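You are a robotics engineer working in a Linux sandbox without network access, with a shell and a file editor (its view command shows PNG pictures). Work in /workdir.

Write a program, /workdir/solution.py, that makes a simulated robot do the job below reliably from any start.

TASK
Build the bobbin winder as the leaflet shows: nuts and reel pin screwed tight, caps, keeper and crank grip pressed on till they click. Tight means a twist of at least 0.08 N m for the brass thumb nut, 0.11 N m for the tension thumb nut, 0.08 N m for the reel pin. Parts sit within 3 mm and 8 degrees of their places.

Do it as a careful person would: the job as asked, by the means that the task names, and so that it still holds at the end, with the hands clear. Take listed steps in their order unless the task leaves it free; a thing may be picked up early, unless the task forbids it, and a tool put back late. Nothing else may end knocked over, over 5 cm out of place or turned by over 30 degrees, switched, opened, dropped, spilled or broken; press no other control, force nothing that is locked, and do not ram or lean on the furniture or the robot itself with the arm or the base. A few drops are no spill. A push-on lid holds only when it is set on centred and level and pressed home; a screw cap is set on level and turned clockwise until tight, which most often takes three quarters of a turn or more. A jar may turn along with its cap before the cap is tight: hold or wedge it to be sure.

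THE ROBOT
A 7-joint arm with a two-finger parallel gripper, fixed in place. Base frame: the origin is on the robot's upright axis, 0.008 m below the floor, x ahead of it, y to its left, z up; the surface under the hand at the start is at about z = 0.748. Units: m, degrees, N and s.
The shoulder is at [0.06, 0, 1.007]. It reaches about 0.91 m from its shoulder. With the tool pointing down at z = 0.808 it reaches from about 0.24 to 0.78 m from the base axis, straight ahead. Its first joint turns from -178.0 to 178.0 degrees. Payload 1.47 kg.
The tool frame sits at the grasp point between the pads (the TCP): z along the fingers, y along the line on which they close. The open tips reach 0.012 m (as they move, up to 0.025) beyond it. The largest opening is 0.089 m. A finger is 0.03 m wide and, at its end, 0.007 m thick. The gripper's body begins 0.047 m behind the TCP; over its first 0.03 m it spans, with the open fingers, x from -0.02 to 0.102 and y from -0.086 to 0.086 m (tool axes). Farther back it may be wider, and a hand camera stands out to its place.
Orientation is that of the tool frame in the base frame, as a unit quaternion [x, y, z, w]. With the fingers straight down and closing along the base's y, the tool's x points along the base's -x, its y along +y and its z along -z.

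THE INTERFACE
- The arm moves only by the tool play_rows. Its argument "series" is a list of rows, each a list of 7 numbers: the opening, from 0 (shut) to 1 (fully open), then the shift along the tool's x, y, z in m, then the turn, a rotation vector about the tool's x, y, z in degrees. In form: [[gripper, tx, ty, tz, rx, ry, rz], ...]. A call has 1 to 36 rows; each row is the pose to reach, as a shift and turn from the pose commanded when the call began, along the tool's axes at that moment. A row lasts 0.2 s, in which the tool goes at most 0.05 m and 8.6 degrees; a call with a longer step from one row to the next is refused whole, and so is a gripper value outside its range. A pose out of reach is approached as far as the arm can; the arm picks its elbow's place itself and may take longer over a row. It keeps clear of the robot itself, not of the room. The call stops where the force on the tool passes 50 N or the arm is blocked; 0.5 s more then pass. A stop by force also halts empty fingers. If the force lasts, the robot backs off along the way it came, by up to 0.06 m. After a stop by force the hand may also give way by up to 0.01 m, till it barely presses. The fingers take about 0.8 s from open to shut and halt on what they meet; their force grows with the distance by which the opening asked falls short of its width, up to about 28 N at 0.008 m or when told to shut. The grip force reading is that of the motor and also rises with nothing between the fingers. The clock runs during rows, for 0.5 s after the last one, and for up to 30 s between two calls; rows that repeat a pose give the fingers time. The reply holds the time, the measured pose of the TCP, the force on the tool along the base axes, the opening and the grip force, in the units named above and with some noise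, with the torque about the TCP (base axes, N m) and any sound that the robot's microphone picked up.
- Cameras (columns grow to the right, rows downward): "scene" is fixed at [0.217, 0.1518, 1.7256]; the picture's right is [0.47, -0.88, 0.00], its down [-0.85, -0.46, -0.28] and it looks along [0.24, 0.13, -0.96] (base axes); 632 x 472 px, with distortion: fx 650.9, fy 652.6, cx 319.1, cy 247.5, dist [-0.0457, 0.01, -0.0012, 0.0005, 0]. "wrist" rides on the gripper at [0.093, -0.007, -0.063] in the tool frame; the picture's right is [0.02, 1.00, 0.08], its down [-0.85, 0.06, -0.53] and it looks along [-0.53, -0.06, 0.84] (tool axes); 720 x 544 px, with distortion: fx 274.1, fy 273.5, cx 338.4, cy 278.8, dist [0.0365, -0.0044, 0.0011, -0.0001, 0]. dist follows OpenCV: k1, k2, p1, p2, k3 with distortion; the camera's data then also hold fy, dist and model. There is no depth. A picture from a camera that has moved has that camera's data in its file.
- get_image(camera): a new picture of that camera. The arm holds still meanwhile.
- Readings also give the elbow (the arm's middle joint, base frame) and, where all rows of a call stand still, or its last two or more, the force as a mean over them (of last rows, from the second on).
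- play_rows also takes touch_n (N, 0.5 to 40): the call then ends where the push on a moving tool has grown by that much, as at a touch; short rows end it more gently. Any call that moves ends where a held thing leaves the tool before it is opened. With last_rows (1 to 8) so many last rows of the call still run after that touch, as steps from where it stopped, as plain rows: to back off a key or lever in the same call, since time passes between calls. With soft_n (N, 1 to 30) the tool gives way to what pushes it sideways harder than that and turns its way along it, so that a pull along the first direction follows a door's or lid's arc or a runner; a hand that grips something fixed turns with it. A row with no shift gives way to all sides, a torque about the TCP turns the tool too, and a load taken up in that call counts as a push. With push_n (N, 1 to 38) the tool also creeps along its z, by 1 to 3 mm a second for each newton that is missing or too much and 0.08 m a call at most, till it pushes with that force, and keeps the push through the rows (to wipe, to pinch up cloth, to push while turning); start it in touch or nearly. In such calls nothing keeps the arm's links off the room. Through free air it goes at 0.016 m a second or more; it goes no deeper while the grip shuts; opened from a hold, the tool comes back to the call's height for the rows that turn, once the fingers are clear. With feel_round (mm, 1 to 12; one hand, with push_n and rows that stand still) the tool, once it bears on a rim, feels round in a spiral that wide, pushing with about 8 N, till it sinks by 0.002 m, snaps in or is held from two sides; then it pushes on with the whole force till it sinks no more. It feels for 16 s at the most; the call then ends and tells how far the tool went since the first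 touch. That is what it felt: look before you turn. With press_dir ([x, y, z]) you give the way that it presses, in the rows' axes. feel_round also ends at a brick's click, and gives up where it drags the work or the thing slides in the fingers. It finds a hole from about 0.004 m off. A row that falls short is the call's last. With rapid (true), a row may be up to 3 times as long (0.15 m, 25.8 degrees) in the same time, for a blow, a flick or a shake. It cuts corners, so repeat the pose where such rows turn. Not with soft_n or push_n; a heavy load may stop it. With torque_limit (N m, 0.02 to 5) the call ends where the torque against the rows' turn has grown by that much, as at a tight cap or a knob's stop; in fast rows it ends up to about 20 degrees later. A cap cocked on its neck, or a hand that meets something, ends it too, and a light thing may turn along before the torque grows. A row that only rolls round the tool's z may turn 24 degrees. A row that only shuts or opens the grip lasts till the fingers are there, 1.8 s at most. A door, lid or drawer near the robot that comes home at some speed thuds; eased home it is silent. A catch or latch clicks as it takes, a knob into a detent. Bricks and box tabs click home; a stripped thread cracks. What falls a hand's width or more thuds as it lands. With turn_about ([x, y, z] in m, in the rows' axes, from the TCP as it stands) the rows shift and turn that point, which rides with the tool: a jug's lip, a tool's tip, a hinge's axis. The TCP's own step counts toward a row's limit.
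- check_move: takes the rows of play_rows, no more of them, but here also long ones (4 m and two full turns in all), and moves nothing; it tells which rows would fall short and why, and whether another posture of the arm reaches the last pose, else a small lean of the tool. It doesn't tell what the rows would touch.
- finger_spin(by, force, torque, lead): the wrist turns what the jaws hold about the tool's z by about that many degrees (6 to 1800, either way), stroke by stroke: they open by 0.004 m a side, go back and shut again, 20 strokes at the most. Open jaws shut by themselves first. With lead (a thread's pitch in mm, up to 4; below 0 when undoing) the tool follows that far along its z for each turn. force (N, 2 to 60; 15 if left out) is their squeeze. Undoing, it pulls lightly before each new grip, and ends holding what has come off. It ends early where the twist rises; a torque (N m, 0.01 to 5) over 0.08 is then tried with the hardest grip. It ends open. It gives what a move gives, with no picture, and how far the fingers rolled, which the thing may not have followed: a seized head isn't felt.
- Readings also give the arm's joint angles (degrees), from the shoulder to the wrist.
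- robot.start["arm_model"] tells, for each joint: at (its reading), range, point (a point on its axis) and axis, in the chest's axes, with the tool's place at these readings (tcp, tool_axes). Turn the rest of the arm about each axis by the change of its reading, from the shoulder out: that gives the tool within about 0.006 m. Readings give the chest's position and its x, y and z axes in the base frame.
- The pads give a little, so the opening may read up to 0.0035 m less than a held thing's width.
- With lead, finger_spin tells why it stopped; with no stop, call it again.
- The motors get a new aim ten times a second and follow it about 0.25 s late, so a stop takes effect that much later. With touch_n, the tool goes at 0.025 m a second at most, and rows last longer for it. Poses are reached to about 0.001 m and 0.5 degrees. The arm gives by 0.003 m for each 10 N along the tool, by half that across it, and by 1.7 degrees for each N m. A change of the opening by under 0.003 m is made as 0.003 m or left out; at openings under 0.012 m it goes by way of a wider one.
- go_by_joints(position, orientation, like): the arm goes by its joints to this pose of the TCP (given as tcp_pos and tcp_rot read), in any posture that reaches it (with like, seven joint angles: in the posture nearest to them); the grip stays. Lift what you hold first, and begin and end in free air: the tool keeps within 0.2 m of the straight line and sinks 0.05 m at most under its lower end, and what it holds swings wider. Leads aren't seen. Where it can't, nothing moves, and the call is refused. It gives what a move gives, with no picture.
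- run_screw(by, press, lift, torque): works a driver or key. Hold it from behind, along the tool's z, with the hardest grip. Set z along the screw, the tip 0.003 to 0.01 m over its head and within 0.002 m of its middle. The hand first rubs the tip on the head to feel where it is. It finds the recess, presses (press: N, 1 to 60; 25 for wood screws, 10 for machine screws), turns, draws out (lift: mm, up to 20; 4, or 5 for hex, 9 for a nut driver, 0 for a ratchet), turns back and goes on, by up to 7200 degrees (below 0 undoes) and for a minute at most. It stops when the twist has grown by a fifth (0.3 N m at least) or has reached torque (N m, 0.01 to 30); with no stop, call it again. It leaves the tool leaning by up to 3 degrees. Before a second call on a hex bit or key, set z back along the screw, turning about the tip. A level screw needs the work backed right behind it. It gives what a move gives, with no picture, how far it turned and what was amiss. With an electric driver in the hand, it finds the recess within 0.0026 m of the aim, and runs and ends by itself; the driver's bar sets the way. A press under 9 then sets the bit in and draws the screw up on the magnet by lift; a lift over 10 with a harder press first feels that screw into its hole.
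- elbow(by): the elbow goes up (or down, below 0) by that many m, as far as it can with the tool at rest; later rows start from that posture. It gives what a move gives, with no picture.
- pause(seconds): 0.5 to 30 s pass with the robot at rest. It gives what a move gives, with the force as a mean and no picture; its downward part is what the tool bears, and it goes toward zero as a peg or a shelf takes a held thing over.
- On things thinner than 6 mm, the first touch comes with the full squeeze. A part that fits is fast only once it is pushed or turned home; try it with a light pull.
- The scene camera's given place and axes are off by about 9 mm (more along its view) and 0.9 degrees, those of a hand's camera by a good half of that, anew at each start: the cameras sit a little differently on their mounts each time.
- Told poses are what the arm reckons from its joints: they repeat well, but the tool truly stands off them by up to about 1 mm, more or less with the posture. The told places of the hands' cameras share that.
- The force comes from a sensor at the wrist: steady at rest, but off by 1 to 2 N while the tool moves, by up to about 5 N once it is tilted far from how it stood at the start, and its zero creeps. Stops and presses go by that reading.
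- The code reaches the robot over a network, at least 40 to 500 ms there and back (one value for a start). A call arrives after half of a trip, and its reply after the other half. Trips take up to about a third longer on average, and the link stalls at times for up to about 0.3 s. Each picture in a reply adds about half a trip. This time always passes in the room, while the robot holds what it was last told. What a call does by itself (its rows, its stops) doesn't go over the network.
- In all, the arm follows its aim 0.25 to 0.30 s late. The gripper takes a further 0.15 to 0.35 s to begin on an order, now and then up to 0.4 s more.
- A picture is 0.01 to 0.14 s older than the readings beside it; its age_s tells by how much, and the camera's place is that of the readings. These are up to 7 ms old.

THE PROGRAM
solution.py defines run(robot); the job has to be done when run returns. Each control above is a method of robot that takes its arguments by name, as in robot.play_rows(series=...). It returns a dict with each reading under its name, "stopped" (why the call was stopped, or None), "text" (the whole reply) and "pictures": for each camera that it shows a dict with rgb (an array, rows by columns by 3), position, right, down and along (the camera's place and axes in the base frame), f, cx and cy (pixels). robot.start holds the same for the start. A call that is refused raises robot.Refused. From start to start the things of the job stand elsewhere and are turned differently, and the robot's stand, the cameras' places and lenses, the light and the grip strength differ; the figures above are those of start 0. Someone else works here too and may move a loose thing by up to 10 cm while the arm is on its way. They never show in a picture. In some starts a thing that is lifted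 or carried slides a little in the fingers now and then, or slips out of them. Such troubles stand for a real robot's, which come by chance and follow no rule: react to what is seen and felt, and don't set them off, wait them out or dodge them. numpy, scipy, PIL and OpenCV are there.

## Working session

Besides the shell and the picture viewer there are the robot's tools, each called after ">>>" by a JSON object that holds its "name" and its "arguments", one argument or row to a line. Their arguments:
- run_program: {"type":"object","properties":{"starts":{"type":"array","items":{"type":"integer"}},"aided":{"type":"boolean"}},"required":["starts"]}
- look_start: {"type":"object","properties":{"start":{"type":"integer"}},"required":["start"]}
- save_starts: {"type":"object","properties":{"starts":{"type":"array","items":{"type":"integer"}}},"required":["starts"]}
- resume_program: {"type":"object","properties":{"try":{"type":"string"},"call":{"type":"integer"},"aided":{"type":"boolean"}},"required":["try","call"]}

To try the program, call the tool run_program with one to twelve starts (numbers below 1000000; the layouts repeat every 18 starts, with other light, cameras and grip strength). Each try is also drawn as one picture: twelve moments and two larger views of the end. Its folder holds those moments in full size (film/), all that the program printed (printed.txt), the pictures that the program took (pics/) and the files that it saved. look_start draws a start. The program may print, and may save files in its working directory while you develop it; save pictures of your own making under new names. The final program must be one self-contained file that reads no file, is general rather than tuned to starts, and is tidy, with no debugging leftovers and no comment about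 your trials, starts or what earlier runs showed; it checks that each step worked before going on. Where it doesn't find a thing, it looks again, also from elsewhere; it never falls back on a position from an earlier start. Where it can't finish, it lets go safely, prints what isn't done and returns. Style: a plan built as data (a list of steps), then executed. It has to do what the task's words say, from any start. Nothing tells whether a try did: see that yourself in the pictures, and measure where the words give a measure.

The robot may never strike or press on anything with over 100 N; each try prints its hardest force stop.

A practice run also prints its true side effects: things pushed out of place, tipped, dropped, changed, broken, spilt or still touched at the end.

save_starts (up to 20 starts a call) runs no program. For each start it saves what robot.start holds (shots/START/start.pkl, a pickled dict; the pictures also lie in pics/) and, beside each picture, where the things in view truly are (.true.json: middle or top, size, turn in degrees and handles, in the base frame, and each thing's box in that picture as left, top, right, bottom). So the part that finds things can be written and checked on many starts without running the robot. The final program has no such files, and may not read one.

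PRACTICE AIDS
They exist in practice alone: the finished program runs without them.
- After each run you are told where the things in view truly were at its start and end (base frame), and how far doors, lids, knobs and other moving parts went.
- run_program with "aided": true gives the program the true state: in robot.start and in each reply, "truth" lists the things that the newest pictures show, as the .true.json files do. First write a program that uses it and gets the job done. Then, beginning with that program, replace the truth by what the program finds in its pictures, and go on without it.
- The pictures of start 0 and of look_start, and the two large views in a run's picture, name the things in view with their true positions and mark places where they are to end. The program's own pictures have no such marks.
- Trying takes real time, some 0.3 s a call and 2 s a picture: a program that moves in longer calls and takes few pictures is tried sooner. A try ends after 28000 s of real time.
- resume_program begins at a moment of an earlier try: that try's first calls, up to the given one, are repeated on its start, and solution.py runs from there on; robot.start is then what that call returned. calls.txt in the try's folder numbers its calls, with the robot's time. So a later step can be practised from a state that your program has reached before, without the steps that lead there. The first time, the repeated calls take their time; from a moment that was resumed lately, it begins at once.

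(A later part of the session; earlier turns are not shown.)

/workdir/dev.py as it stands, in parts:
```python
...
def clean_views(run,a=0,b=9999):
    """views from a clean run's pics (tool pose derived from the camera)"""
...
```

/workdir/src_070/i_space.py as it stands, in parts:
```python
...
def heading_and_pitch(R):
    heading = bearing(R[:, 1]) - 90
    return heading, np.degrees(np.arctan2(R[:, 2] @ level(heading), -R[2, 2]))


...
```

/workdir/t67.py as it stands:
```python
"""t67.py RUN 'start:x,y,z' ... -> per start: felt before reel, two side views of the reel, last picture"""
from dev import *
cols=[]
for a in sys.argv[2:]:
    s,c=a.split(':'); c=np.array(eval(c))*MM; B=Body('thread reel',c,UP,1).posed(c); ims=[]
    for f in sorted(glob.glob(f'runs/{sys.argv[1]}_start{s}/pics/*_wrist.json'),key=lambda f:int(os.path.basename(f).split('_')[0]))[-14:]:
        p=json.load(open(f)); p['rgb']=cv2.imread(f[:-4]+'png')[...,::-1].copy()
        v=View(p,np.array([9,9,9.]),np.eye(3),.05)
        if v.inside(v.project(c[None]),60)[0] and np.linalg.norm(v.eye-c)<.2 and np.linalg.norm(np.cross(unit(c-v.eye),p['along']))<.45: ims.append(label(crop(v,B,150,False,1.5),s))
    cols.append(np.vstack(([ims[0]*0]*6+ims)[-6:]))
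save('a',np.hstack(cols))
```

View /workdir/v/a.png

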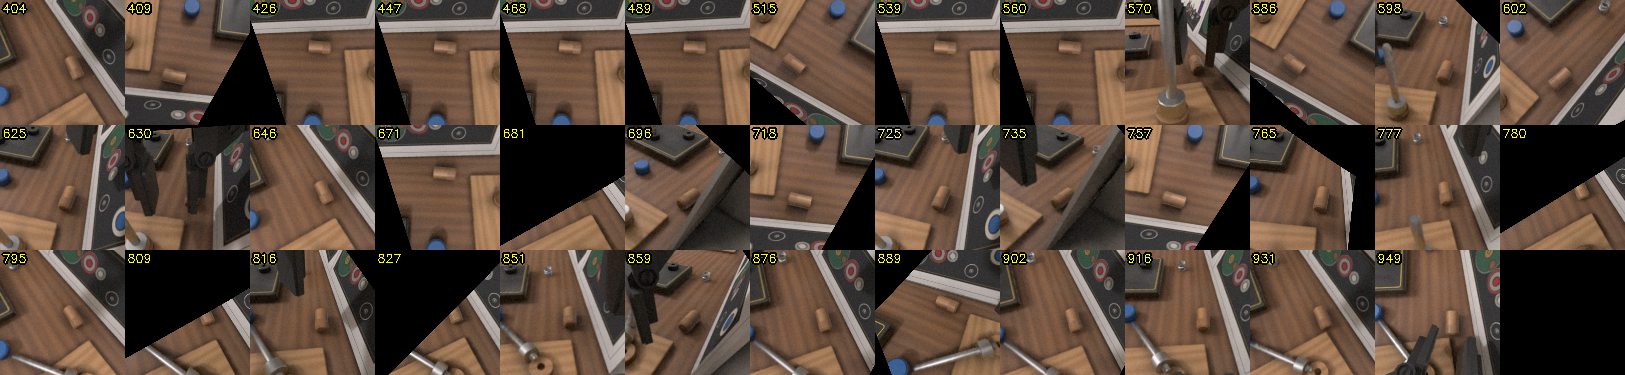

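```bash
cd /workdir && cat src/i_space.py && cat res.py && cat > t83.py <<'E'
from dev import *
vs=clean_views('070_start3127'); calls=[l.split() for l in open('runs/070_start3127/calls.txt')]; k=0; s=''
for c in calls:
    if c[3]=='get_image':
        v=vs[k]; k+=1; h,p=heading_and_pitch(v.tool)
        if 385<=v.n<=430 or 755<=v.n<=795: print(s,'#',c[0],c[1],'pic',v.n,np.round(v.tcp*1e3),round(h),round(p))
        s=''
    else: s+=c[3][0]+str(round(float(c[1])-t,1) if k else '')+' '
    t=float(c[1])
E
python3 t83.py
```

```text
# ---- Free space and ways through it ----

# Corners, behind and left of the middle of the leaflet's lower edge, beyond which the arm doesn't go.
WALLS = np.array([(0.146, -9.0), (0.096, 0.306), (0.030, 0.420)])
NO_BOXES = np.zeros((0, 2, 3))


def box_distances(points, boxes):
    """For points (..., n, 3), the least distance of any of them from any box; below 0 inside one."""
    gaps = np.abs(points[..., None, :] - boxes.mean(1)) - (boxes[:, 1] - boxes[:, 0]) / 2
    return (np.linalg.norm(np.maximum(gaps, 0), axis=-1) + np.minimum(gaps.max(-1), 0)).min((-1, -2), initial=1.0)


def box_points(boxes, count):
    shares = np.array(list(itertools.product(np.linspace(0, 1, count), repeat=3)))
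    return (boxes[:, :1] + shares * (boxes[:, 1:] - boxes[:, :1])).reshape(-1, 3)


def heading_and_pitch(R):
    heading = bearing(R[:, 1]) - 90
    return heading, np.degrees(np.arctan2(R[:, 2] @ level(heading), -R[2, 2]))


class Space:
    """Where the hand can go, given the leaflets, the table's height and points on the small things."""

    def __init__(self, arm, stands, table, ground, points):
        self.arm, self.stands, self.table, self.ground, self.points = arm, stands, table, ground, points
        self.housing = np.array([[[-0.040, -0.054, -0.150], [0.040, 0.054, -0.075]],
                                 [[-0.060, -0.032, -0.132], [0.000, 0.032, -0.080]],
                                 [[-0.048, -0.048, -0.240], [0.048, 0.048, -0.150]],
                                 [[0.000, -0.020, -0.175], [arm.camera[0] + 0.02, 0.020, arm.camera[2] - 0.02]],
                                 arm.camera + [[-0.020, -0.024, -0.050], [0.034, 0.024, -0.012]],
                                 arm.camera + [[-0.022, -0.024, -0.012], [0.014, 0.024, 0.017]]])

    def from_tall_things(self, points):
        """How far points are from the leaflets, from the wall, and from whatever stands out from it past the table's end."""
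        spot = ((points - self.stands[0].foot) @ turn(UP, self.stands[0].heading))[..., None, :2]
        walls = (WALLS - spot).max(-1).min(-1)
        return np.min([walls] + [stand.distance(points) for stand in self.stands], 0)

    def postures(self, p, R):
        """The arm's postures for these poses, and whether each is within reach and keeps the arm clear."""
        q, margin = self.arm.chain.inverse(p, R)
        joints = self.arm.chain.forward(q)[2][:, 3:]
        links = np.concatenate([joints, (joints[:, 1:] + joints[:, :-1]) / 2], 1)
        fine = (margin > 6) & (np.abs(q[:, 6]) < 162) & (links[..., 2].min(1) > self.table + 0.075)
        for back, least in ((0.13, 0.195), (0.25, 0.175)):
            fine &= apart(p - back * R[:, :, 2], self.arm.chain.points[0]) > least
        return q, fine & (self.from_tall_things(links).min(1) > 0.055)

    def clearance(self, p, R, fingers, held=NO_BOXES):
        """For each pose, how far the hand stays from things; the bulk of the hand has to keep further off."""
        near, bulk = np.concatenate([fingers, held]), self.housing + [[-0.003], [0.003]]
        boxes = np.concatenate([near, bulk])
        outline = p[:, None] + box_points(boxes, 3) @ R.transpose(0, 2, 1)
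        lowest = outline[:, -27 * len(bulk):]
        gaps = [(lowest[..., 2] - self.ground(lowest)).min(1), self.from_tall_things(outline).min(1)]
        low, high = outline.min(1) - 0.015, outline.max(1) + 0.015
        gaps.append([box_distances((self.points[((self.points > a) & (self.points < b)).all(1)] - at) @ axes, boxes)
                     for at, axes, a, b in zip(p, R, low, high)])
        return np.min(gaps, 0)

    def allows(self, poses, fingers, least=0.002):
        """Whether the hand can be in each of these poses."""
        p, R = (np.array(column) for column in zip(*poses))
        return self.postures(p, R)[1] & (self.clearance(p, R, fingers) > least)

    def pick_of(self, poses, fingers, costs=0.0, least=0.0008):
        """The roomiest and handiest of these poses, or None if the hand can be in none."""
        p, R = (np.array(column) for column in zip(*poses))
        q, fine = self.postures(p, R)
        room = np.full(len(p), -1.0)
        room[fine] = self.clearance(p[fine], R[fine], fingers) if fine.any() else []
        costs = costs + self.awkwardness(q, room)
        return poses[np.where(room > least, costs, np.inf).argmin()] if room.max() > least else None

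    def awkwardness(self, q, room):
        """A cost for little room, for a straight wrist, which may turn over, and for a long roll or one close to its end."""
        bend, roll = q[:, 5:].T
        return (4 * ramp(room, 0.008, 0) ** 2 + ramp(bend, 25, 0) + np.abs(roll - self.arm.joints[6]) / 400
                + ramp(np.abs(roll), 110, 170))

    def way_to_unwind(self):
        """Postures that lead the arm back to its usual one, high up and well clear of things; none if there is no room."""
        now, ahead, options = self.arm.joints, bearing(self.stands[0].foot), []
        chain, limits = self.arm.chain, self.arm.chain.limits + [20, -20]
        for reach, aside, swing in itertools.product((0.3, 0.4, 0.5), (-25, 0, 25), (60, 180, 300)):
            p = reach * level(ahead + aside) + (self.table + 0.33) * UP
            goal = chain.inverse(p, facing(ahead + aside + swing))[0][0]
            for halfway in ((now + goal) / 2, np.r_[goal[:4], now[4:]]):
                way = np.linspace([now, halfway], [halfway, goal], 4, axis=1)[:, 1:].reshape(-1, 7).clip(*limits.T)
                places, axes = chain.forward(np.linspace([now, *way[:-1]], way, 5, axis=1)[:, 1:].reshape(-1, 7))[:2]
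                room = np.minimum(self.clearance(places, axes, finger_boxes(self.arm.width)), places[:, 2] - self.table - 0.1)
                if (room > np.minimum(0.01 * np.arange(1, 25), 0.07)).all():
                    options.append((np.linalg.norm(places - 0.45 * level(ahead) - p[2] * UP, axis=1).max(), way))
        return min(options, key=lambda option: option[0])[1] if options else []

    def route(self, goal, lowest, held=NO_BOXES):
        """Waypoints to a pose; None if no way is free."""
        return Trip(self, goal, lowest, held).waypoints()


class Trip:
    """A way for the hand to a pose, by stations of x, y, z, heading and pitch. Away from its ends it keeps above a height."""

    def __init__(self, space, goal, lowest, held):
        self.space, self.lowest, self.boxes = space, lowest, (finger_boxes(space.arm.width), held)
        self.ends = np.array([[*p, *heading_and_pitch(R)] for p, R in (space.arm.pose, goal)])
        outward = bearing(self.ends.T)
        self.ends[:, 3] = outward + (self.ends[:, 3] - outward) % 360
        self.room_at_ends = space.clearance(*self.poses(self.ends), *self.boxes)

    def poses(self, stations):
        return stations[:, :3], np.array([facing(*angles) for angles in stations[:, 3:]])

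    def strides(self, a, b, length=0.016):
        return np.maximum(np.linalg.norm((a - b)[..., :3], axis=-1) / length, np.linalg.norm((a - b)[..., 3:], axis=-1) / 8)

    def stations(self, corners, length=0.016):
        legs = [np.linspace(a, b, int(self.strides(a, b, length)) + 2)[1:] for a, b in zip(corners, corners[1:])]
        return np.vstack([corners[0], *legs])

    def open_at(self, stations):
        """Whether the hand can pass each of these stations."""
        (p, R), from_ends = self.poses(stations), self.strides(stations[:, None], self.ends)
        q, fine = self.space.postures(p, R)
        fine[1:] &= np.abs(np.diff(q, axis=0)).max(1) < 45
        fine |= from_ends[:, 0] < 3 * (not fine[0])
        slopes = self.ends[:, 2] + 0.5 * np.maximum(apart(p[:, None], self.ends[:, :3]) - 0.03, 0)
        fine &= p[:, 2] > np.minimum(slopes.min(1), max(self.lowest, self.ends[:, 2].min())) - MM
        least = (self.room_at_ends + MM * np.maximum(from_ends - 6, -1)).min(1).clip(max=0.009)
        return fine & (self.space.clearance(p, R, *self.boxes) > least)

    def is_open(self, corners):
        return self.open_at(self.stations(corners)).all()

    def over_the_top(self):
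        """Corners of a way that goes up, across and down, as low as things allow; None if there is none."""
        for height in max(*self.ends[:, 2], self.lowest) + np.array([0, 0.02, 0.04, 0.07, 0.11]):
            corners = self.ends[[0, 0, 1, 1]]
            corners[1:3, 2] = height
            if self.is_open(corners):
                return list(corners)
        return None

    def round_about(self):
        """Corners of a way found by branching out from both ends at random till the branches meet; None if they don't."""
        chance, trees = np.random.default_rng(0), [[[end]] for end in self.ends]
        leaflet = self.space.stands[0]
        alongs = np.sort((self.ends[:, :3] - leaflet.foot) @ level(leaflet.heading + 90))
        for side, scope in zip([0, 1] * 200, np.linspace(0.02, 0.3, 400)):
            right, left = np.clip(alongs + [-scope, scope], min(alongs[0] - 0.03, -0.26), max(alongs[1] + 0.03, 0.26))
            deep, along, rise, heading, pitch = chance.uniform((-0.31, right, 0, 40, -30), (-0.05, left, 0.6 * scope, 320, 10))
            place = leaflet.place(deep, along) + (0.08 + rise) * UP
            aim = np.array([*place, bearing(place) + heading, pitch])
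            way = min(trees[side], key=lambda way: self.strides(way[-1], aim) * chance.uniform(1, 2))
            stations = self.stations([way[-1], np.where(chance.random(4)[[0, 0, 1, 2, 3]] < 0.6, aim, way[-1])])
            stations = leading(stations, self.open_at(stations))
            if len(stations) > 2:
                way = way + [stations[-2]]
                trees[side].append(way)
                other = min(trees[1 - side], key=lambda other: self.strides(other[-1], way[-1]))
                if self.is_open([way[-1], other[-1]]):
                    return self.shortened((other + way[::-1]) if side else (way + other[::-1]))
        return None

    def shortened(self, corners):
        """The way with its corners cut, working back from one end and then from the other."""
        for _ in range(4):
            before, corners = list(self.stations(corners, 0.04)[:-1]), [corners[-1]]
            while before:
                k = next((k for k, station in enumerate(before) if self.is_open([station, corners[-1]])), -1)
                before, corners = before[:k], corners + [before[k]]
        return corners

    def waypoints(self):
        corners = self.over_the_top() or self.round_about()
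        return corners and list(zip(*self.poses(self.stations(corners, 0.028))))
"""res.py RUN START K END 'code' : builds a solution.py that resumes with the knowledge of step K"""
from dev import *
import os
n,st,k,end,code=sys.argv[1:]
s=pickle.load(open(f'shots/{st}/start.pkl','rb')); R=Rot.from_quat(s['tcp_rot']).as_matrix()
cam=(np.array(s['pictures']['wrist']['position'])-s['tcp_pos'])@R
pickle.dump(dict(start=s,camera=cam,w=Run(int(n),st).d['states'][int(k)],k=int(k),end=int(end),code=code),open('v/res.pkl','wb'))
os.system('cat src/*.py x_log.py x_run.py x_res.py > solution.py')
p2.4 p2.0 p5.4 p3.6  # 346 822.8 pic 388 [659. 180. 783.] -16 0
p2.2 p2.2 p3.5  # 350 831.0 pic 392 [462. 207. 836.] -90 0
p5.6 p1.4  # 353 838.2 pic 395 [448. 237. 836.] -270 0
p1.6 p1.2 p3.1  # 357 844.4 pic 400 [667. 195. 880.] 45 0
p3.1  # 359 847.7 pic 402 [612. 255. 849.] -270 0
p2.5  # 361 850.5 pic 404 [611. 170. 849.] -270 0
p3.1  # 363 853.9 pic 406 [668. 109. 879.] 45 0
p9.6 p3.0  # 366 866.7 pic 409 [636.  58. 847.] -120 0
p5.9  # 368 872.9 pic 411 [623. 192. 817.] -240 0
p4.5 p2.2 p7.3 p3.3 p3.0 p1.0 p2.4 p2.2 p3.1  # 378 902.1 pic 422 [677. 197. 880.] -30 0
p2.6  # 380 905.0 pic 424 [650. 143. 849.] -60 0
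p2.4  # 382 907.7 pic 426 [641.  54. 850.] -75 0
p3.0  # 384 911.0 pic 428 [676. 113. 880.] -30 0
p8.1  # 386 919.4 pic 430 [637.  58. 846.] -120 0
p2.6  # 700 1649.4 pic 755 [362. 489. 850.] -165 0
p35.1  # 702 1684.8 pic 757 [634.  59. 846.] -120 0
p5.9  # 704 1690.9 pic 760 [619. 196. 786.] -240 0
p7.7 p2.4  # 707 1701.2 pic 763 [639.  70. 852.] -30 0
p6.3  # 709 1707.7 pic 765 [571.  70. 792.] -195 0
p6.1  # 711 1714.1 pic 767 [641.   0. 786.] -105 0
p6.5  # 713 1720.8 pic 769 [626. 119. 816.] -240 0
p4.9  # 715 1726.0 pic 771 [440.  89. 794.] 90 0
p5.9 p1.5  # 718 1733.7 pic 774 [454.  44. 795.] -90 0
p14.1 p1.5  # 721 1749.6 pic 777 [625. 121. 824.] 90 0
p6.2 p2.0  # 724 1758.1 pic 780 [639.   6. 824.] -90 0
p14.2 p2.3 e1.5 p6.1 p4.7 p4.8 p2.9 p1.8 p2.4 p2.1 p1.9  # 736 1803.1 pic 793 [668. 126. 850.] 30 0
p3.2  # 738 1806.6 pic 795 [600. 167. 849.] 90 -1
```

```bash
cd /workdir && cmp solution.py sol_070.py && wc -l solution.py src/*.py && python3 t67.py 070 3122:328,-164,806 3123:513,239,801 3124:419,-225,805 3125:557,189,804 3126:517,269,802 3128:464,-264,794 3129:531,-96,791 3130:534,102,798 3131:412,-322,803 3132:550,254,809 3133:441,190,800; ls
```

```text
  2501 solution.py
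    87 src/a_head.py
    71 src/b_kin.py
   131 src/c_view.py
   250 src/d_shape.py
   115 src/e_base.py
    91 src/f_table.py
   359 src/g_find.py
   136 src/h_arm.py
   181 src/i_space.py
   301 src/j_bench.py
   155 src/k_grasp.py
   606 src/l_job.py
    18 src/m_run.py
  5002 total
__pycache__
all.sh
cal.pkl
cal0.pkl
dev.py
e1.py
ed.py
ev.sh
fake.py
hues.pkl
leaf.pkl
lg.sh
look.py
mk.sh
mont.py
pics
pl.py
relief.pkl
res.py
runs
sets.py
shots
sm.sh
sol_027.py
sol_060.py
sol_066.py
sol_069.py
sol_070.py
solution.py
src
src_026
src_027
src_028
src_034
src_048
src_060
src_066
src_069
src_070
start0
t1.py
t10.py
t11.py
t12.py
t13.py
t14.py
t15.py
t16.py
t17.py
t18.py
t19.py
t2.py
t20.py
t21.py
t22.py
t23.py
t24.py
t25.py
t26.py
t27.py
t28.py
t29.py
t3.py
t30.py
t31.py
t32.py
t33.py
t34.py
t35.py
t36.py
t37.py
t38.py
t39.py
t4.py
t40.py
t41.py
t42.py
t43.py
t44.py
t45.py
t46.py
t47.py
t48.py
t49.py
t5.py
t50.py
t51.py
t52.py
t53.py
t54.py
t55.py
t56.py
t57.py
t58.py
t59.py
t6.py
t60.py
t61.py
t62.py
t63.py
t64.py
t65.py
t66.py
t67.py
t68.py
t69.py
t7.py
t70.py
t71.py
t72.py
t73.py
t74.py
t75.py
t76.py
t77.py
t78.py
t79.py
t8.py
t80.py
t81.py
t82.py
t83.py
t9.py
tl.py
tr.py
unw.sh
v
worlds
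x0.npy
x_collect.py
x_exp1.py
x_exp2.py
x_felt.py
x_log.py
x_peek.py
x_prep.py
x_res.py
x_run.py
x_t.py
x_unw.py
```

```bash
cd /workdir && cat src/l_job.py
```

```text
# ---- Carrying out the steps ----

# How far a thread leads in one turn, in mm.
LEAD = 0.9
# How often a step is tried.
TRIES = 10
# How far aside the table is looked over in one try after another, since one thing may hide another.
SIDESTEPS = (0.0, 0.0, 0.055, -0.055)
# Where the reel is tried in turn, round the spot at which its pin is thought to be.
PROBES = sorted(lattice(range(-3, 4), range(-3, 4), [0]), key=np.linalg.norm)


class Job:
    """Carries out the steps."""

    def __init__(self, robot):
        self.arm = Arm(robot)
        self.bench = Bench(self.arm)
        self.hold = None  # The part between the fingers, in the tool's frame.
        self.crank = 0.0  # The crank's heading on the base.
        self.base_moved = False
        self.setbacks = 0  # How often the present step has failed.
        self.sought = None  # The loose part that the hand is going for.
        self.last_seen = None  # Where to look first if the step's part is lost.
        self.near_post = False  # Whether the step's part may be on its post already.
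        self.doubted = False  # Whether the last look before a grasp missed the part.
        self.used = []  # The tool's axes in the grasps that this step has used.
        self.remedies = 0  # How often parts have been taken off to be fitted anew.
        self.flaws = set()  # What could not be set right.

    def prepare(self):
        """Finds the base, the leaflet and the parts."""
        self.bench.find_base()
        self.bench.feel_plate()
        self.stand_back()
        self.bench.missing = [step.part for step in STEPS] + ["pin holder"]
        self.bench.search()

    def local(self, step, height):
        """A point on the axis of the step's post, in nominal mm on the base."""
        if step.post == "crank pin":
            return POSTS["wheel post"] + CRANK_THROW * level(self.crank) + height * UP
        return POSTS[step.post] + height * UP

    def target(self, step, height=None):
        """The step's part on its post, at that height or on its seat."""
        base = self.bench.base
        return Body(step.part, base.place(self.local(step, step.seat if height is None else height)), UP, base.scale)

    def travel(self, space, pose):
        """Goes to a pose, low over the table if a part is held and over everything if not."""
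        self.arm.lift_elbow()
        if self.hold:
            self.arm.follow(space.route(pose, 0.0, room_for(self.hold)))
        else:
            self.arm.follow(space.route(pose, space.table + HIGH * (apart(pose[0], self.arm.tcp) > 0.03)))

    def unwind(self):
        """Sets the arm right, by its joints, if it has wound itself up."""
        arm, space = self.arm, self.bench.space()
        if arm.wound:
            poses = between(arm.pose, (np.r_[arm.tcp[:2], space.table + 0.25], arm.tool), 0.012)
            room = space.clearance(*map(np.array, zip(*poses)), finger_boxes(arm.width))
            arm.play(leading(poses, room > min(room[0], 0.02) - MM))
            for q in space.way_to_unwind():
                arm.take_posture(q)

    def go_up(self):
        """Lifts the empty hand over all the parts."""
        self.arm.rise(self.bench.base.table + HIGH)
        self.unwind()

    def reach(self, pose, opening):
        """Sets the empty fingers to an opening, high above everything, and goes to a pose."""
        self.go_up()
        self.arm.grip(opening)
        self.travel(self.bench.space(), pose)

    def stand_back(self):
        """Lifts the empty hand clear of everything and opens it, so that the camera sees between the fingers."""
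        arm, space = self.arm, self.bench.space()
        self.go_up()
        inward, heading = (self.bench.base.top - arm.tcp) * [1, 1, 0], heading_and_pitch(arm.tool)[0]
        poses = [arm.pose] + [(np.r_[(arm.tcp + share * inward)[:2], space.table + HIGH], facing(heading + swing))
                              for share in (0.25, 0.5, 0.75, 1) for swing in (0, 40, -40, 90, -90)]
        first = space.allows(poses, finger_boxes(FULL_WIDTH), 0.008).argmax()
        if first:
            self.travel(space, poses[first])
        arm.grip(FULL_WIDTH)

    def locate(self, name):
        """The handiest loose part of that name. A lost one is sought where it was last seen, then all over the table."""
        bench = self.bench
        for near, afresh in [(self.last_seen, False)] * (self.last_seen is not None) + [(None, False), (None, True)]:
            if any(body.name == name for body in bench.loose) and (name not in bench.missing or near is None):
                break
            self.stand_back()
            bench.search(near, afresh, SIDESTEPS[self.setbacks % len(SIDESTEPS)])
        self.last_seen = None
        bodies = [body for body in bench.loose if body.name == name]
        if not bodies:
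            bench.in_vain, self.near_post = [], bool(self.used)
            raise Trouble(f"the {name} was not found")
        self.sought = min(bodies, key=lambda body: body.tilt + apart(body.foot, bench.base.top))
        self.last_seen = self.sought.middle
        return self.sought

    def grips(self, body):
        return abs(self.arm.width - grip_width(body) + 0.5 * MM) < 2.5 * MM

    def seize(self, body, p, R):
        """Slides the fingers round a part till they are in that pose, and shuts them on it."""
        arm = self.arm
        arm.creep(p - 0.010 * R[:, 2], R, step=0.003)
        if arm.stopped or not arm.creep(p, R) and np.linalg.norm(p - arm.tcp) > 1.5 * MM:
            raise Trouble(f"the fingers met something on their way to the {body.name}")
        hold, opening = squared(body.within(*arm.pose)), arm.opening
        if body.hull()[:, 2].max() < self.bench.ground(body.middle) + 0.005:
            arm.creep(p - 0.003 * UP, R, 2, MM)  # Round a flat part the finger tips have to touch down.
        arm.grip(0)
        if not self.grips(body):
            arm.grip(opening)
            raise Trouble(f"the fingers did not close on the {body.name}")
        self.hold = hold

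    def shift_on_table(self, body):
        """How far a part stands from where it was thought to. One that doesn't show in the hand's shade is sought once more."""
        view = self.bench.look()
        view.shade = 0.7
        score, seen = slide([view], body, NUDGES)
        shift = fit_body([view], seen, np.eye(3)[:2] * MM).foot - body.foot
        self.doubted = score < 0.1 and not self.doubted
        if self.doubted:
            raise Trouble(f"the {body.name} is no longer where it was")
        return shift * ramp(np.linalg.norm(shift), -0.5 * MM, 1.5 * MM) * (score > 0.1)

    def ways_to_take(self, body, tilt=0):
        """Grasps of a part, the best first, but those like one that has been used already last."""
        ways = itertools.islice(grasps(self.bench.space(body), body, tilt), 60)
        if not self.used:
            return ways
        return sorted(ways, key=lambda grasp: sum(np.linalg.norm(grasp.pose[1] - R) < 0.5 for R in self.used))

    def take(self, body, grasp):
        """Looks at the part once more, and picks it up."""
        arm, bench = self.arm, self.bench
        self.used.append(grasp.pose[1])
        self.reach(hover(grasp), grip_width(body) + grasp.slack)
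        bench.lose(body)
        shift = self.shift_on_table(body)
        self.seize(body.posed(body.middle + shift), grasp.pose[0] + shift, grasp.pose[1])
        self.near_post, self.sought, bench.in_vain = False, None, []
        if body.name in HOLDERS and not self.setbacks:
            bench.pedestals.append(Body("pin holder", np.r_[body.foot[:2], bench.ground(body.foot) + MM], UP, body.scale))
        arm.rise(arm.tcp[2] + LIFT)
        self.check_hold()

    def check_hold(self):
        if not self.grips(self.hold):
            raise Trouble(f"the {self.hold.name} slipped from the fingers")

    def resting_place(self, hold, tilt, near, ignored=None):
        """A pose in which to set a held part down with that tilt, and how it will then lie; None if there is none."""
        space, fingers = self.bench.space(ignored), fingers_round(hold)
        exact, pitch = pitch_for(hold, tilt), best_pitch(hold, tilt)
        if not can_rest(hold, tilt):
            return None
        pale = hold.name == "crank grip" and not tilt
        for spot in self.bench.free_spots(near, hold.height / 2 if tilt else hold.radius, pale):
            poses = []
            for heading in range(0, 360, 20):
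                R = facing(heading, pitch)
                turned = hold.moved(0, R)
                poses.append((spot - np.r_[turned.middle[:2], turned.hull()[:, 2].min()], R))
            fine = space.allows(poses, fingers, 0.005) & space.allows([(p + LIFT * UP, R) for p, R in poses], fingers)
            poses = list(itertools.compress(poses, fine))
            while poses:
                pose = space.pick_of(poses, fingers)
                if self.hold and not space.route((pose[0] + LIFT * UP, pose[1]), 0.0, room_for(hold)):
                    break
                axis = UP if tilt == 0 else facing(heading_and_pitch(pose[1])[0], exact) @ hold.axis
                body = hold.posed(spot + (hold.height / 2 if tilt == 0 else hold.radius) * UP, axis)
                if tilt == 0 or next(grasps(space, body), None):
                    return pose, body
                poses = [other for other in poses if other is not pose]
        return None

    def set_down(self, pose, body):
        """Lowers the held part in that pose till it touches, and lets go."""
        arm, (p, R) = self.arm, pose
        self.travel(self.bench.space(), (p + LIFT * UP, R))
        arm.creep(p - LIFT * UP, R, 3)
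        arm.grip(grip_width(body) + SLACK)
        self.hold, self.last_seen = None, body.middle
        arm.rise(arm.tcp[2] + body.height + 0.015)

    def rearrange(self, body):
        """Sets a part that can't go straight to its post down upright in the open, or at least lying handily."""
        for tilt in (0, 90) if body.tilt > 45 else (0,):
            tried = []
            for grasp in self.ways_to_take(body, tilt):
                if all(np.linalg.norm(grasp.hold.at(-15) - hold.at(-15)) > 2 * MM for hold in tried):
                    tried.append(grasp.hold)
                    rest = self.resting_place(grasp.hold, tilt, body.middle, body)
                    if rest:
                        self.take(body, grasp)
                        return self.set_down(*rest)
        self.drag(body)

    def drag(self, body):
        """Draws a part that the fingers can't get round toward the open, with their shut tips on its top."""
        arm, poses = self.arm, way_to_drag(self.bench.space(body), body)
        if not poses:
            raise Trouble(f"the hand can't get at the {body.name}")
        p, R = poses[0]
        self.reach((p + 0.015 * UP, R), 0)
        if arm.creep(p - 0.004 * UP, R, 2.5, MM):
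            raise Trouble(f"the {body.name} is no longer where it was")
        arm.bear_down([(arm.tcp + further - p, R) for further, _ in poses], 3)
        self.bench.lose(body)

    def pose_on_post(self, step, hold, heading=None):
        """The pose in which the held part is on its seat; None if the hand can't be there."""
        space, foot, fingers = self.bench.space(), self.target(step).foot, fingers_round(hold, 0.007)
        along = self.bench.base.yaw + self.crank * (step.post == "crank pin")
        headings = along + np.arange(0, 360, 10) if heading is None else [heading]
        poses = [(foot - R @ hold.foot, R) for R in (facing(way, pitch_for(hold)) for way in headings)]
        above = (step.entry - step.seat + 16) * MM * UP
        fine = space.allows(poses, fingers, 0.0) & space.allows([(p + above, R) for p, R in poses], fingers)
        costs = np.abs(np.sin(np.radians(np.subtract(headings, along))))
        if step.finish == "screw":
            costs = -np.cumprod([np.roll(fine, k) for k in range(16)], 0).sum(0) / 8
        return space.pick_of(list(itertools.compress(poses, fine)), fingers, costs[fine], 0.0) if fine.any() else None

    def fetch(self, step):
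        """Gets the step's part into the hand so that it can go on its post; gives the hand's heading there, if that matters."""
        bench = self.bench
        for _ in range(5):
            body = self.locate(step.part)
            if body.tilt == 0:
                wheel = step.part == "hand wheel"
                swing = bench.base.yaw - bench.crank_heading(self.views_of_wheel(body), body) if wheel else None
                for grasp in self.ways_to_take(body):
                    heading = heading_and_pitch(grasp.pose[1])[0] + swing if wheel else None
                    if self.pose_on_post(step, grasp.hold, heading):
                        self.take(body, grasp)
                        return heading
            self.rearrange(body)
        raise Trouble(f"the {step.part} could not be stood up")

    def views_of_wheel(self, wheel):
        return self.bench.views_round(wheel.at(15), 0.12, self.bench.stands[0].heading + np.array([-70, 70]))

    def views_of_post(self, step):
        """Views of the step's place from both sides of the base."""
        bench = self.bench
        self.stand_back()
        for _ in range(2):
            views = bench.views_round(self.target(step).middle, 0.12, bench.base.yaw + np.array([-90, 90]))
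            if bench.follow_base(views):
                return views
            bench.find_base_again()
        raise Trouble("the base can't be made out")

    def note_crank(self, views, name="crank pin"):
        """Sees which way the crank points."""
        bench = self.bench
        others = [body for body in bench.assembly() if body.name != "crank pin"]
        wheel = next(self.target(step) for step in STEPS if step.part == "hand wheel")
        self.crank = wrap(bench.crank_heading([view.past(others) for view in views], wheel, name) - bench.base.yaw)
        pin = POSTS["wheel post"] + CRANK_THROW * level(self.crank) + 17.7 * UP
        bench.built = [entry for entry in bench.built if entry[0] != "crank pin"] + [("crank pin", pin)]

    def set_crank(self, step):
        """Turns the crank by its grip till it points at the idler, as on the leaflet."""
        for tries_left in (3, 2, 1, 0):
            self.note_crank(self.views_of_post(step), step.part)
            if abs(self.crank) < (3 if tries_left else 7):
                return
            if tries_left and self.take_on_post(step, 0):
                axis, (p, R) = self.bench.base.place(POSTS["wheel post"]), self.arm.pose
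                swings = [turn(UP, angle) for angle in np.linspace(0, -self.crank, int(abs(self.crank) / 5) + 2)[1:]]
                self.arm.play([(axis + swing @ (p - axis), swing @ R) for swing in swings], touch_n=6)
                self.let_go_on_post(step)
        self.flaws.add("the crank does not point at the idler")

    def above_seat(self, step):
        """How far the held part is above its seat, in nominal mm."""
        return (self.hold.moved(*self.arm.pose).foot - self.target(step).foot)[2] / (MM * self.hold.scale)
< truncated lines 292-329 >
...ouble(f"the {step.part} slid off its post")
            goal = np.r_[arm.tcp[:2], goal[2]]
        if self.above_seat(step) > threaded:
            raise Trouble(f"the {step.part} did not go onto its post")

    def run_down(self, step):
        """Probes for the pin with the held reel. Once that runs free, it goes down in one stroke, not to rattle the pin."""
        arm = self.arm
        R = facing(heading_and_pitch(arm.tool)[0], pitch_for(self.hold))
        heights = step.entry + 4, step.entry - 5.5, step.seat + 8
        for shift in PROBES:
            over, started, down = (self.target(step, height).foot - R @ self.hold.foot + shift for height in heights)
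            arm.creep(over, R)
            self.check_hold()
            rest = arm.force
            if arm.creep(started, R) and arm.tcp[2] < started[2] + 1.2 * MM and np.linalg.norm(arm.force - rest) < 2.2:
                if not arm.move(down, R, 0.05):
                    raise Trouble(f"the {step.part} caught on its pin")
                return
            arm.move(over, R)
        raise Trouble(f"the {step.part} did not go onto its pin")

    def let_go_on_post(self, step):
        """Opens the fingers a little and lifts them off the post."""
        target = self.target(step)
        if self.hold:
            self.arm.move(self.arm.tcp + 1.5 * MM * UP)
        self.arm.grip(grip_width(target) + 0.007)
        self.hold, self.last_seen = None, target.foot
        top = max(self.target(step, step.entry).foot[2], target.foot[2] + target.height + 0.004)
        self.arm.rise(top + tip_reach(self.arm.width) + 0.014)

    def press(self, step):
        """Presses a cap with the shut finger tips till it clicks."""
        arm, target, space = self.arm, self.target(step), self.bench.space()
        home = target.foot + (target.height + tip_reach(0)) * UP
        pose = space.pick_of([(home, facing(heading)) for heading in range(0, 360, 10)], finger_boxes(0))
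        if not pose:
            raise Trouble(f"the hand can't get onto the {step.part}")
        arm.grip(0)
        self.travel(space, (home + 0.016 * UP, pose[1]))
        arm.creep(home - 0.003 * UP, pose[1], 4)
        rest = arm.force
        for _ in range(20):
            push, off = arm.force - rest, arm.tcp - home
            if arm.clicks and push[2] > 12 or np.linalg.norm(push) > 42 or off[2] < -0.004:
                break
            centring, deeper = (0.2 * MM * push - off) * [1, 1, 0], 0.004 if push[2] < 25 else 0.002
            if not arm.move(arm.tcp + centring - deeper * UP, step=0.002):
                break
        arm.rise(home[2] + 0.018)
        arm.grip(grip_width(target) + SLACK)
        if not arm.clicks:
            raise Trouble(f"the {step.part} did not click")

    def turned(self, step, angles):
        """The hand's poses as it turns clockwise about the step's post and follows the thread down."""
        axis, (p, R) = self.target(step).foot, self.arm.pose
        if apart(p, axis) < 2 * MM:
            axis = p
        return [(axis + turn(UP, -angle) @ (p - axis) - LEAD * MM * angle / 360 * UP, turn(UP, -angle) @ R) for angle in angles]

    def stroke_on(self, part, depth):
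        """The heading from which fingers that cover this much (mm) of a part can turn it furthest: its length and pose."""
        centre = part.at(part.band[2] - depth) + tip_reach(grip_width(part)) * UP
        headings = heading_and_pitch(self.arm.tool)[0] + np.arange(185, -186, -5)
        fine = self.bench.space().allows([(centre, facing(way)) for way in headings], fingers_round(part, 0.005), 0.0015)
        runs = np.cumprod([np.r_[fine[k:], np.zeros(k)] for k in range(34)], 0).sum(0)
        first = np.argmax(runs - np.abs(np.arange(len(runs)) - 4) / 100)
        return 5.0 * (runs[first] - 1), (centre, facing(headings[first]))

    def start_thread(self, step):
        """Turns the held part onto its thread under a light push, till it resists a pull."""
        arm, fingers = self.arm, fingers_round(self.hold, 0.005)
        for _ in range(3):
            poses = self.turned(step, np.arange(0, 121 if abs(pitch_for(self.hold)) < 5 else 46, 5))
            poses = leading(poses, self.bench.space().allows(poses, fingers, 0.0)) or poses[:1]
            pull = arm.bear_down(poses, 5, 5, torque_limit=0.12)
            self.check_hold()
            if pull > 1.5:
                return arm.move(arm.tcp - GIVE * pull * UP)
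            arm.follow([(p + 0.004 * UP, R) for p, R in poses[::-1]])
            self.lower(step)
            arm.feel_round(4)
        raise Trouble(f"the {step.part} did not take on its thread")

    def twist(self, step, stroke):
        """Grips the part and turns it by up to that stroke; gives how far it went, and its twist if that is safely tight."""
        arm = self.arm
        rest, zero, before = arm.force, arm.torque[2], heading_and_pitch(arm.tool)[0]
        arm.grip(0)
        if not self.grips(self.target(step)):
            raise Trouble(f"the {step.part} was lost while it was turned")
        centring = 0.2 * MM * (arm.force - rest) * [1, 1, 0] * (apart(arm.force, rest) > 2)
        angles = np.linspace(0, stroke, int(stroke / 8) + 2)[1:]
        arm.play([(p + centring, R) for p, R in self.turned(step, angles)], torque_limit=0.08)
        done, firm = wrap(before - heading_and_pitch(arm.tool)[0] - 90) + 90, 0
        easy = 0 if arm.stopped or arm.torque[2] - zero > 0.04 else 3
        while easy < (12 if firm else 3):
            twist = arm.torque[2] - zero
            easy, firm = (0 if twist > 0.04 else easy + 1), firm + (twist > 1.4 * step.twist)
            if twist > 1.9 * step.twist or firm > 7 and twist > 1.4 * step.twist:
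                return done, twist
            if done > stroke - 2:
                break
            arm.play(self.turned(step, (1.5, 3)))
            done += 3
        return done, None

    def screw(self, step):
        """Turns a part down its thread, stroke by stroke, till it is tight; gives the degrees that took."""
        self.start_thread(step)
        rise, total, unloaded = np.clip(self.above_seat(step), 0, 5.7), 0.0, []
        _, low, high = BANDS[step.part]
        self.hold = None
        while total < 4500:
            part = self.target(step, step.seat + rise)
            self.arm.grip(grip_width(part) + 0.005)
            unloaded.append(self.arm.force[2])
            stroke, pose = max((self.stroke_on(part, depth) for depth in (high - low, 4.5)), key=lambda option: option[0])
            if stroke < 20:
                raise Trouble(f"there is no room to turn the {step.part}")
            self.roll_to(pose, part)
            too_low = self.arm.force[2] > min(unloaded) + 3
            done, tight = self.twist(step, stroke)
            rise, total = max(rise - LEAD * done / 360, 0) + 1.5 * too_low, total + max(done, 20)
            if tight:
                print(f"{step.part}: tight at {tight:.2f} N m")
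                return total
        raise Trouble(f"the {step.part} did not get tight")

    def roll_to(self, pose, part):
        """Rolls the open fingers round a part to a pose, rising over whatever is in the way."""
        arm, space, (p, R) = self.arm, self.bench.space(), pose
        arm.lift_elbow()
        rolls = space.postures(np.array([p, arm.tcp]), np.array([R, arm.tool]))[0][:, 6]
        swings = [turn(UP, angle) @ R for angle in np.linspace(rolls[0] - rolls[1], 0, 24)]
        for rise in np.arange(0, 0.03, 0.003) + max(arm.tcp[2] - p[2] - MM, 0):
            path = [(p + rise * UP, S) for S in swings]
            if abs(heading_and_pitch(arm.tool)[1]) < 5 and space.allows(path, fingers_round(part, 0.005), 0.0008)[1:].all():
                return arm.follow([path[0], path[12], path[-1], pose])
        self.travel(self.bench.space(added=[part]), pose)

    def height_on_post(self, step, views, least=0.16):
        """How far (mm) above its seat the pictures show the part; None if they don't show it on its post."""
        part, rises = self.target(step), np.arange(-1, step.entry - step.seat + 1, 0.5)
        others = [body for body in self.bench.assembly() if body.name != part.name or not np.allclose(body.foot, part.foot)]
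        views = [view.past(others) for view in views]
        scores = agreement(views, part, lattice([0], [0], rises)) * np.where(rises < 1.6, 1.5, 1.0)
        return rises[scores.argmax()] if scores.max() > least else None

    def remedy(self, step):
        """Looks at the soft part under the step's part; gives the steps that put it back, if it has been thrown off."""
        under, views = STEPS[STEPS.index(step) - 1], self.views_of_post(step)
        part, soft = self.target(step), self.target(under)
        seated, sunk = agreement(views, part, np.array([0 * UP, soft.foot - part.foot]))
        if sunk > seated and self.remedies < 3:
            print(f"{step.part}: the {under.part} is no longer under it")
            self.remedies += 1
            self.bench.unbuild(under.part)
            return [step._replace(finish="off"), under, step]
        views = [view.past([part]) for view in views]
        askew = [soft.posed(soft.middle + 0.010 * level(angle)) for angle in range(0, 360, 20)]
        if sunk > seated or max(slide(views, body, NUDGES).score for body in askew) > 0.25:
            self.flaws.add(f"the {under.part} is off its seat")
        return []

    def take_off(self, step):
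        """One try at taking a part off its post, if it is still there, and at finding it on the table."""
        self.bench.unbuild(step.part)
        self.near_post = self.take_on_post(step, 0)
        self.free_hand(step)
        self.locate(step.part)
        return []

    def take_on_post(self, step, rise):
        """Takes hold of the step's part if it is on its post, about so far above its seat; tells whether it is."""
        arm, part = self.arm, self.target(step, step.seat + (rise if rise and rise > 2 else 0))
        reach = tip_reach(grip_width(part)) + max(part.band[1], 0) * MM
        pose = self.pose_on_post(step, part._replace(foot=reach * UP, axis=-UP))
        if pose:
            self.reach((pose[0] + ((step.entry - step.seat + 16) * MM + part.height) * UP, pose[1]), grip_width(part) + 0.007)
            try:
                self.seize(part, part.foot + reach * UP, pose[1])
            except Trouble:
                arm.rise(self.bench.base.table + HIGH)
        return self.hold is not None

    def attempt(self, step):
        """One try at a step, from wherever its part now is to the look that shows it on its seat; gives any remedy."""
        arm, bench = self.arm, self.bench
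        if self.base_moved:
            self.stand_back()
            bench.find_base_again()
            self.base_moved = False
        retaken = self.near_post and self.take_on_post(step, self.height_on_post(step, self.views_of_post(step)))
        if not retaken:
            if step.post == "crank pin":
                self.note_crank(self.views_of_post(step))
            self.bring(step, self.fetch(step))
            arm.clicks = 0
        self.near_post = True
        if step.part == "thread reel" and not retaken:
            self.run_down(step)
        self.lower(step)
        home = self.screw(step) > 1400 if step.finish == "screw" else self.above_seat(step) < 2 or step.finish == "press"
        self.let_go_on_post(step)
        if step.finish == "press":
            self.press(step)
        if step.post == "crank pin":
            self.set_crank(step)
        views = [bench.look()]
        rise = self.height_on_post(step, views)
        if not (home and (retaken or rise is not None and rise <= 2)):
            views = self.views_of_post(step)
            rise = self.height_on_post(step, views, 0.16 if home or step.finish == "screw" else 0.28)
            if rise is None or rise > 2:
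                raise Trouble(f"the {step.part} is not seen on its seat")
        if step.part in ("hand wheel", "idler wheel"):
            self.note_crank([view.past([self.target(step)]) for view in (self.views_of_post(step) if retaken else views)])
        remedy = self.remedy(step) if step.part == "thread reel" else []
        bench.missing.remove(step.part)
        bench.built.append((step.part, self.local(step, step.seat)))
        return remedy

    def free_hand(self, step):
        """Leaves whatever the hand holds on its post or sets it down, and lifts the hand clear."""
        arm = self.arm
        if self.hold and arm.holds:
            if not self.grips(self.hold):  # It has slid down, and hangs by a thinner piece.
                self.hold = self.hold.moved(0.8 * LIFT * -UP @ arm.tool, np.eye(3))
                arm.rise(arm.tcp[2] + LIFT)
            clear = (step.entry - step.seat + 14 - self.above_seat(step)) * MM * self.near_post
            if clear <= 0 or arm.creep(arm.tcp + clear * UP, touch=4):
                self.unwind()
                rest = self.resting_place(self.hold, 0, arm.tcp) or self.resting_place(self.hold, 90, arm.tcp)
                self.near_post = False
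                if rest:
                    self.set_down(*rest)
                else:
                    arm.creep(np.r_[arm.tcp[:2], self.bench.base.table], touch=3)
        if self.hold:
            self.hold, self.last_seen = None, arm.tcp
        if arm.holds:
            arm.grip(arm.width + 0.007)
        arm.rise(self.bench.base.table + HIGH)

    def do(self, step):
        """Tries a step till it has worked; gives the further steps that it calls for."""
        self.sought, self.last_seen, self.near_post, self.used, self.setbacks = None, None, False, [], 0
        while self.setbacks < TRIES:
            try:
                if self.sought:
                    self.bench.lose(self.sought)
                    self.bench.in_vain.append(self.sought.middle)
                    self.sought = None
                if self.setbacks:
                    self.free_hand(step)
                return self.take_off(step) if step.finish == "off" else self.attempt(step)
            except MISHAPS as mishap:
                print(f"{step.part}: {mishap}")
                self.setbacks += 1
        raise Trouble(f"the {step.part} could not be fitted")

    def inspect(self):
        """Looks the finished winder over: the top part on every post has to be on its seat still."""
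        views = []
        for step in {step.post: step for step in STEPS}.values():
            if not views or self.height_on_post(step, views) is None:
                views = self.views_of_post(step)
                if self.height_on_post(step, views) is None:
                    self.flaws.add(f"the {step.part} is no longer seen on its seat")

    def withdraw(self, step):
        """Lets go safely, and takes the hand clear of the work."""
        if self.bench.base:
            self.free_hand(step)
            self.stand_back()
```

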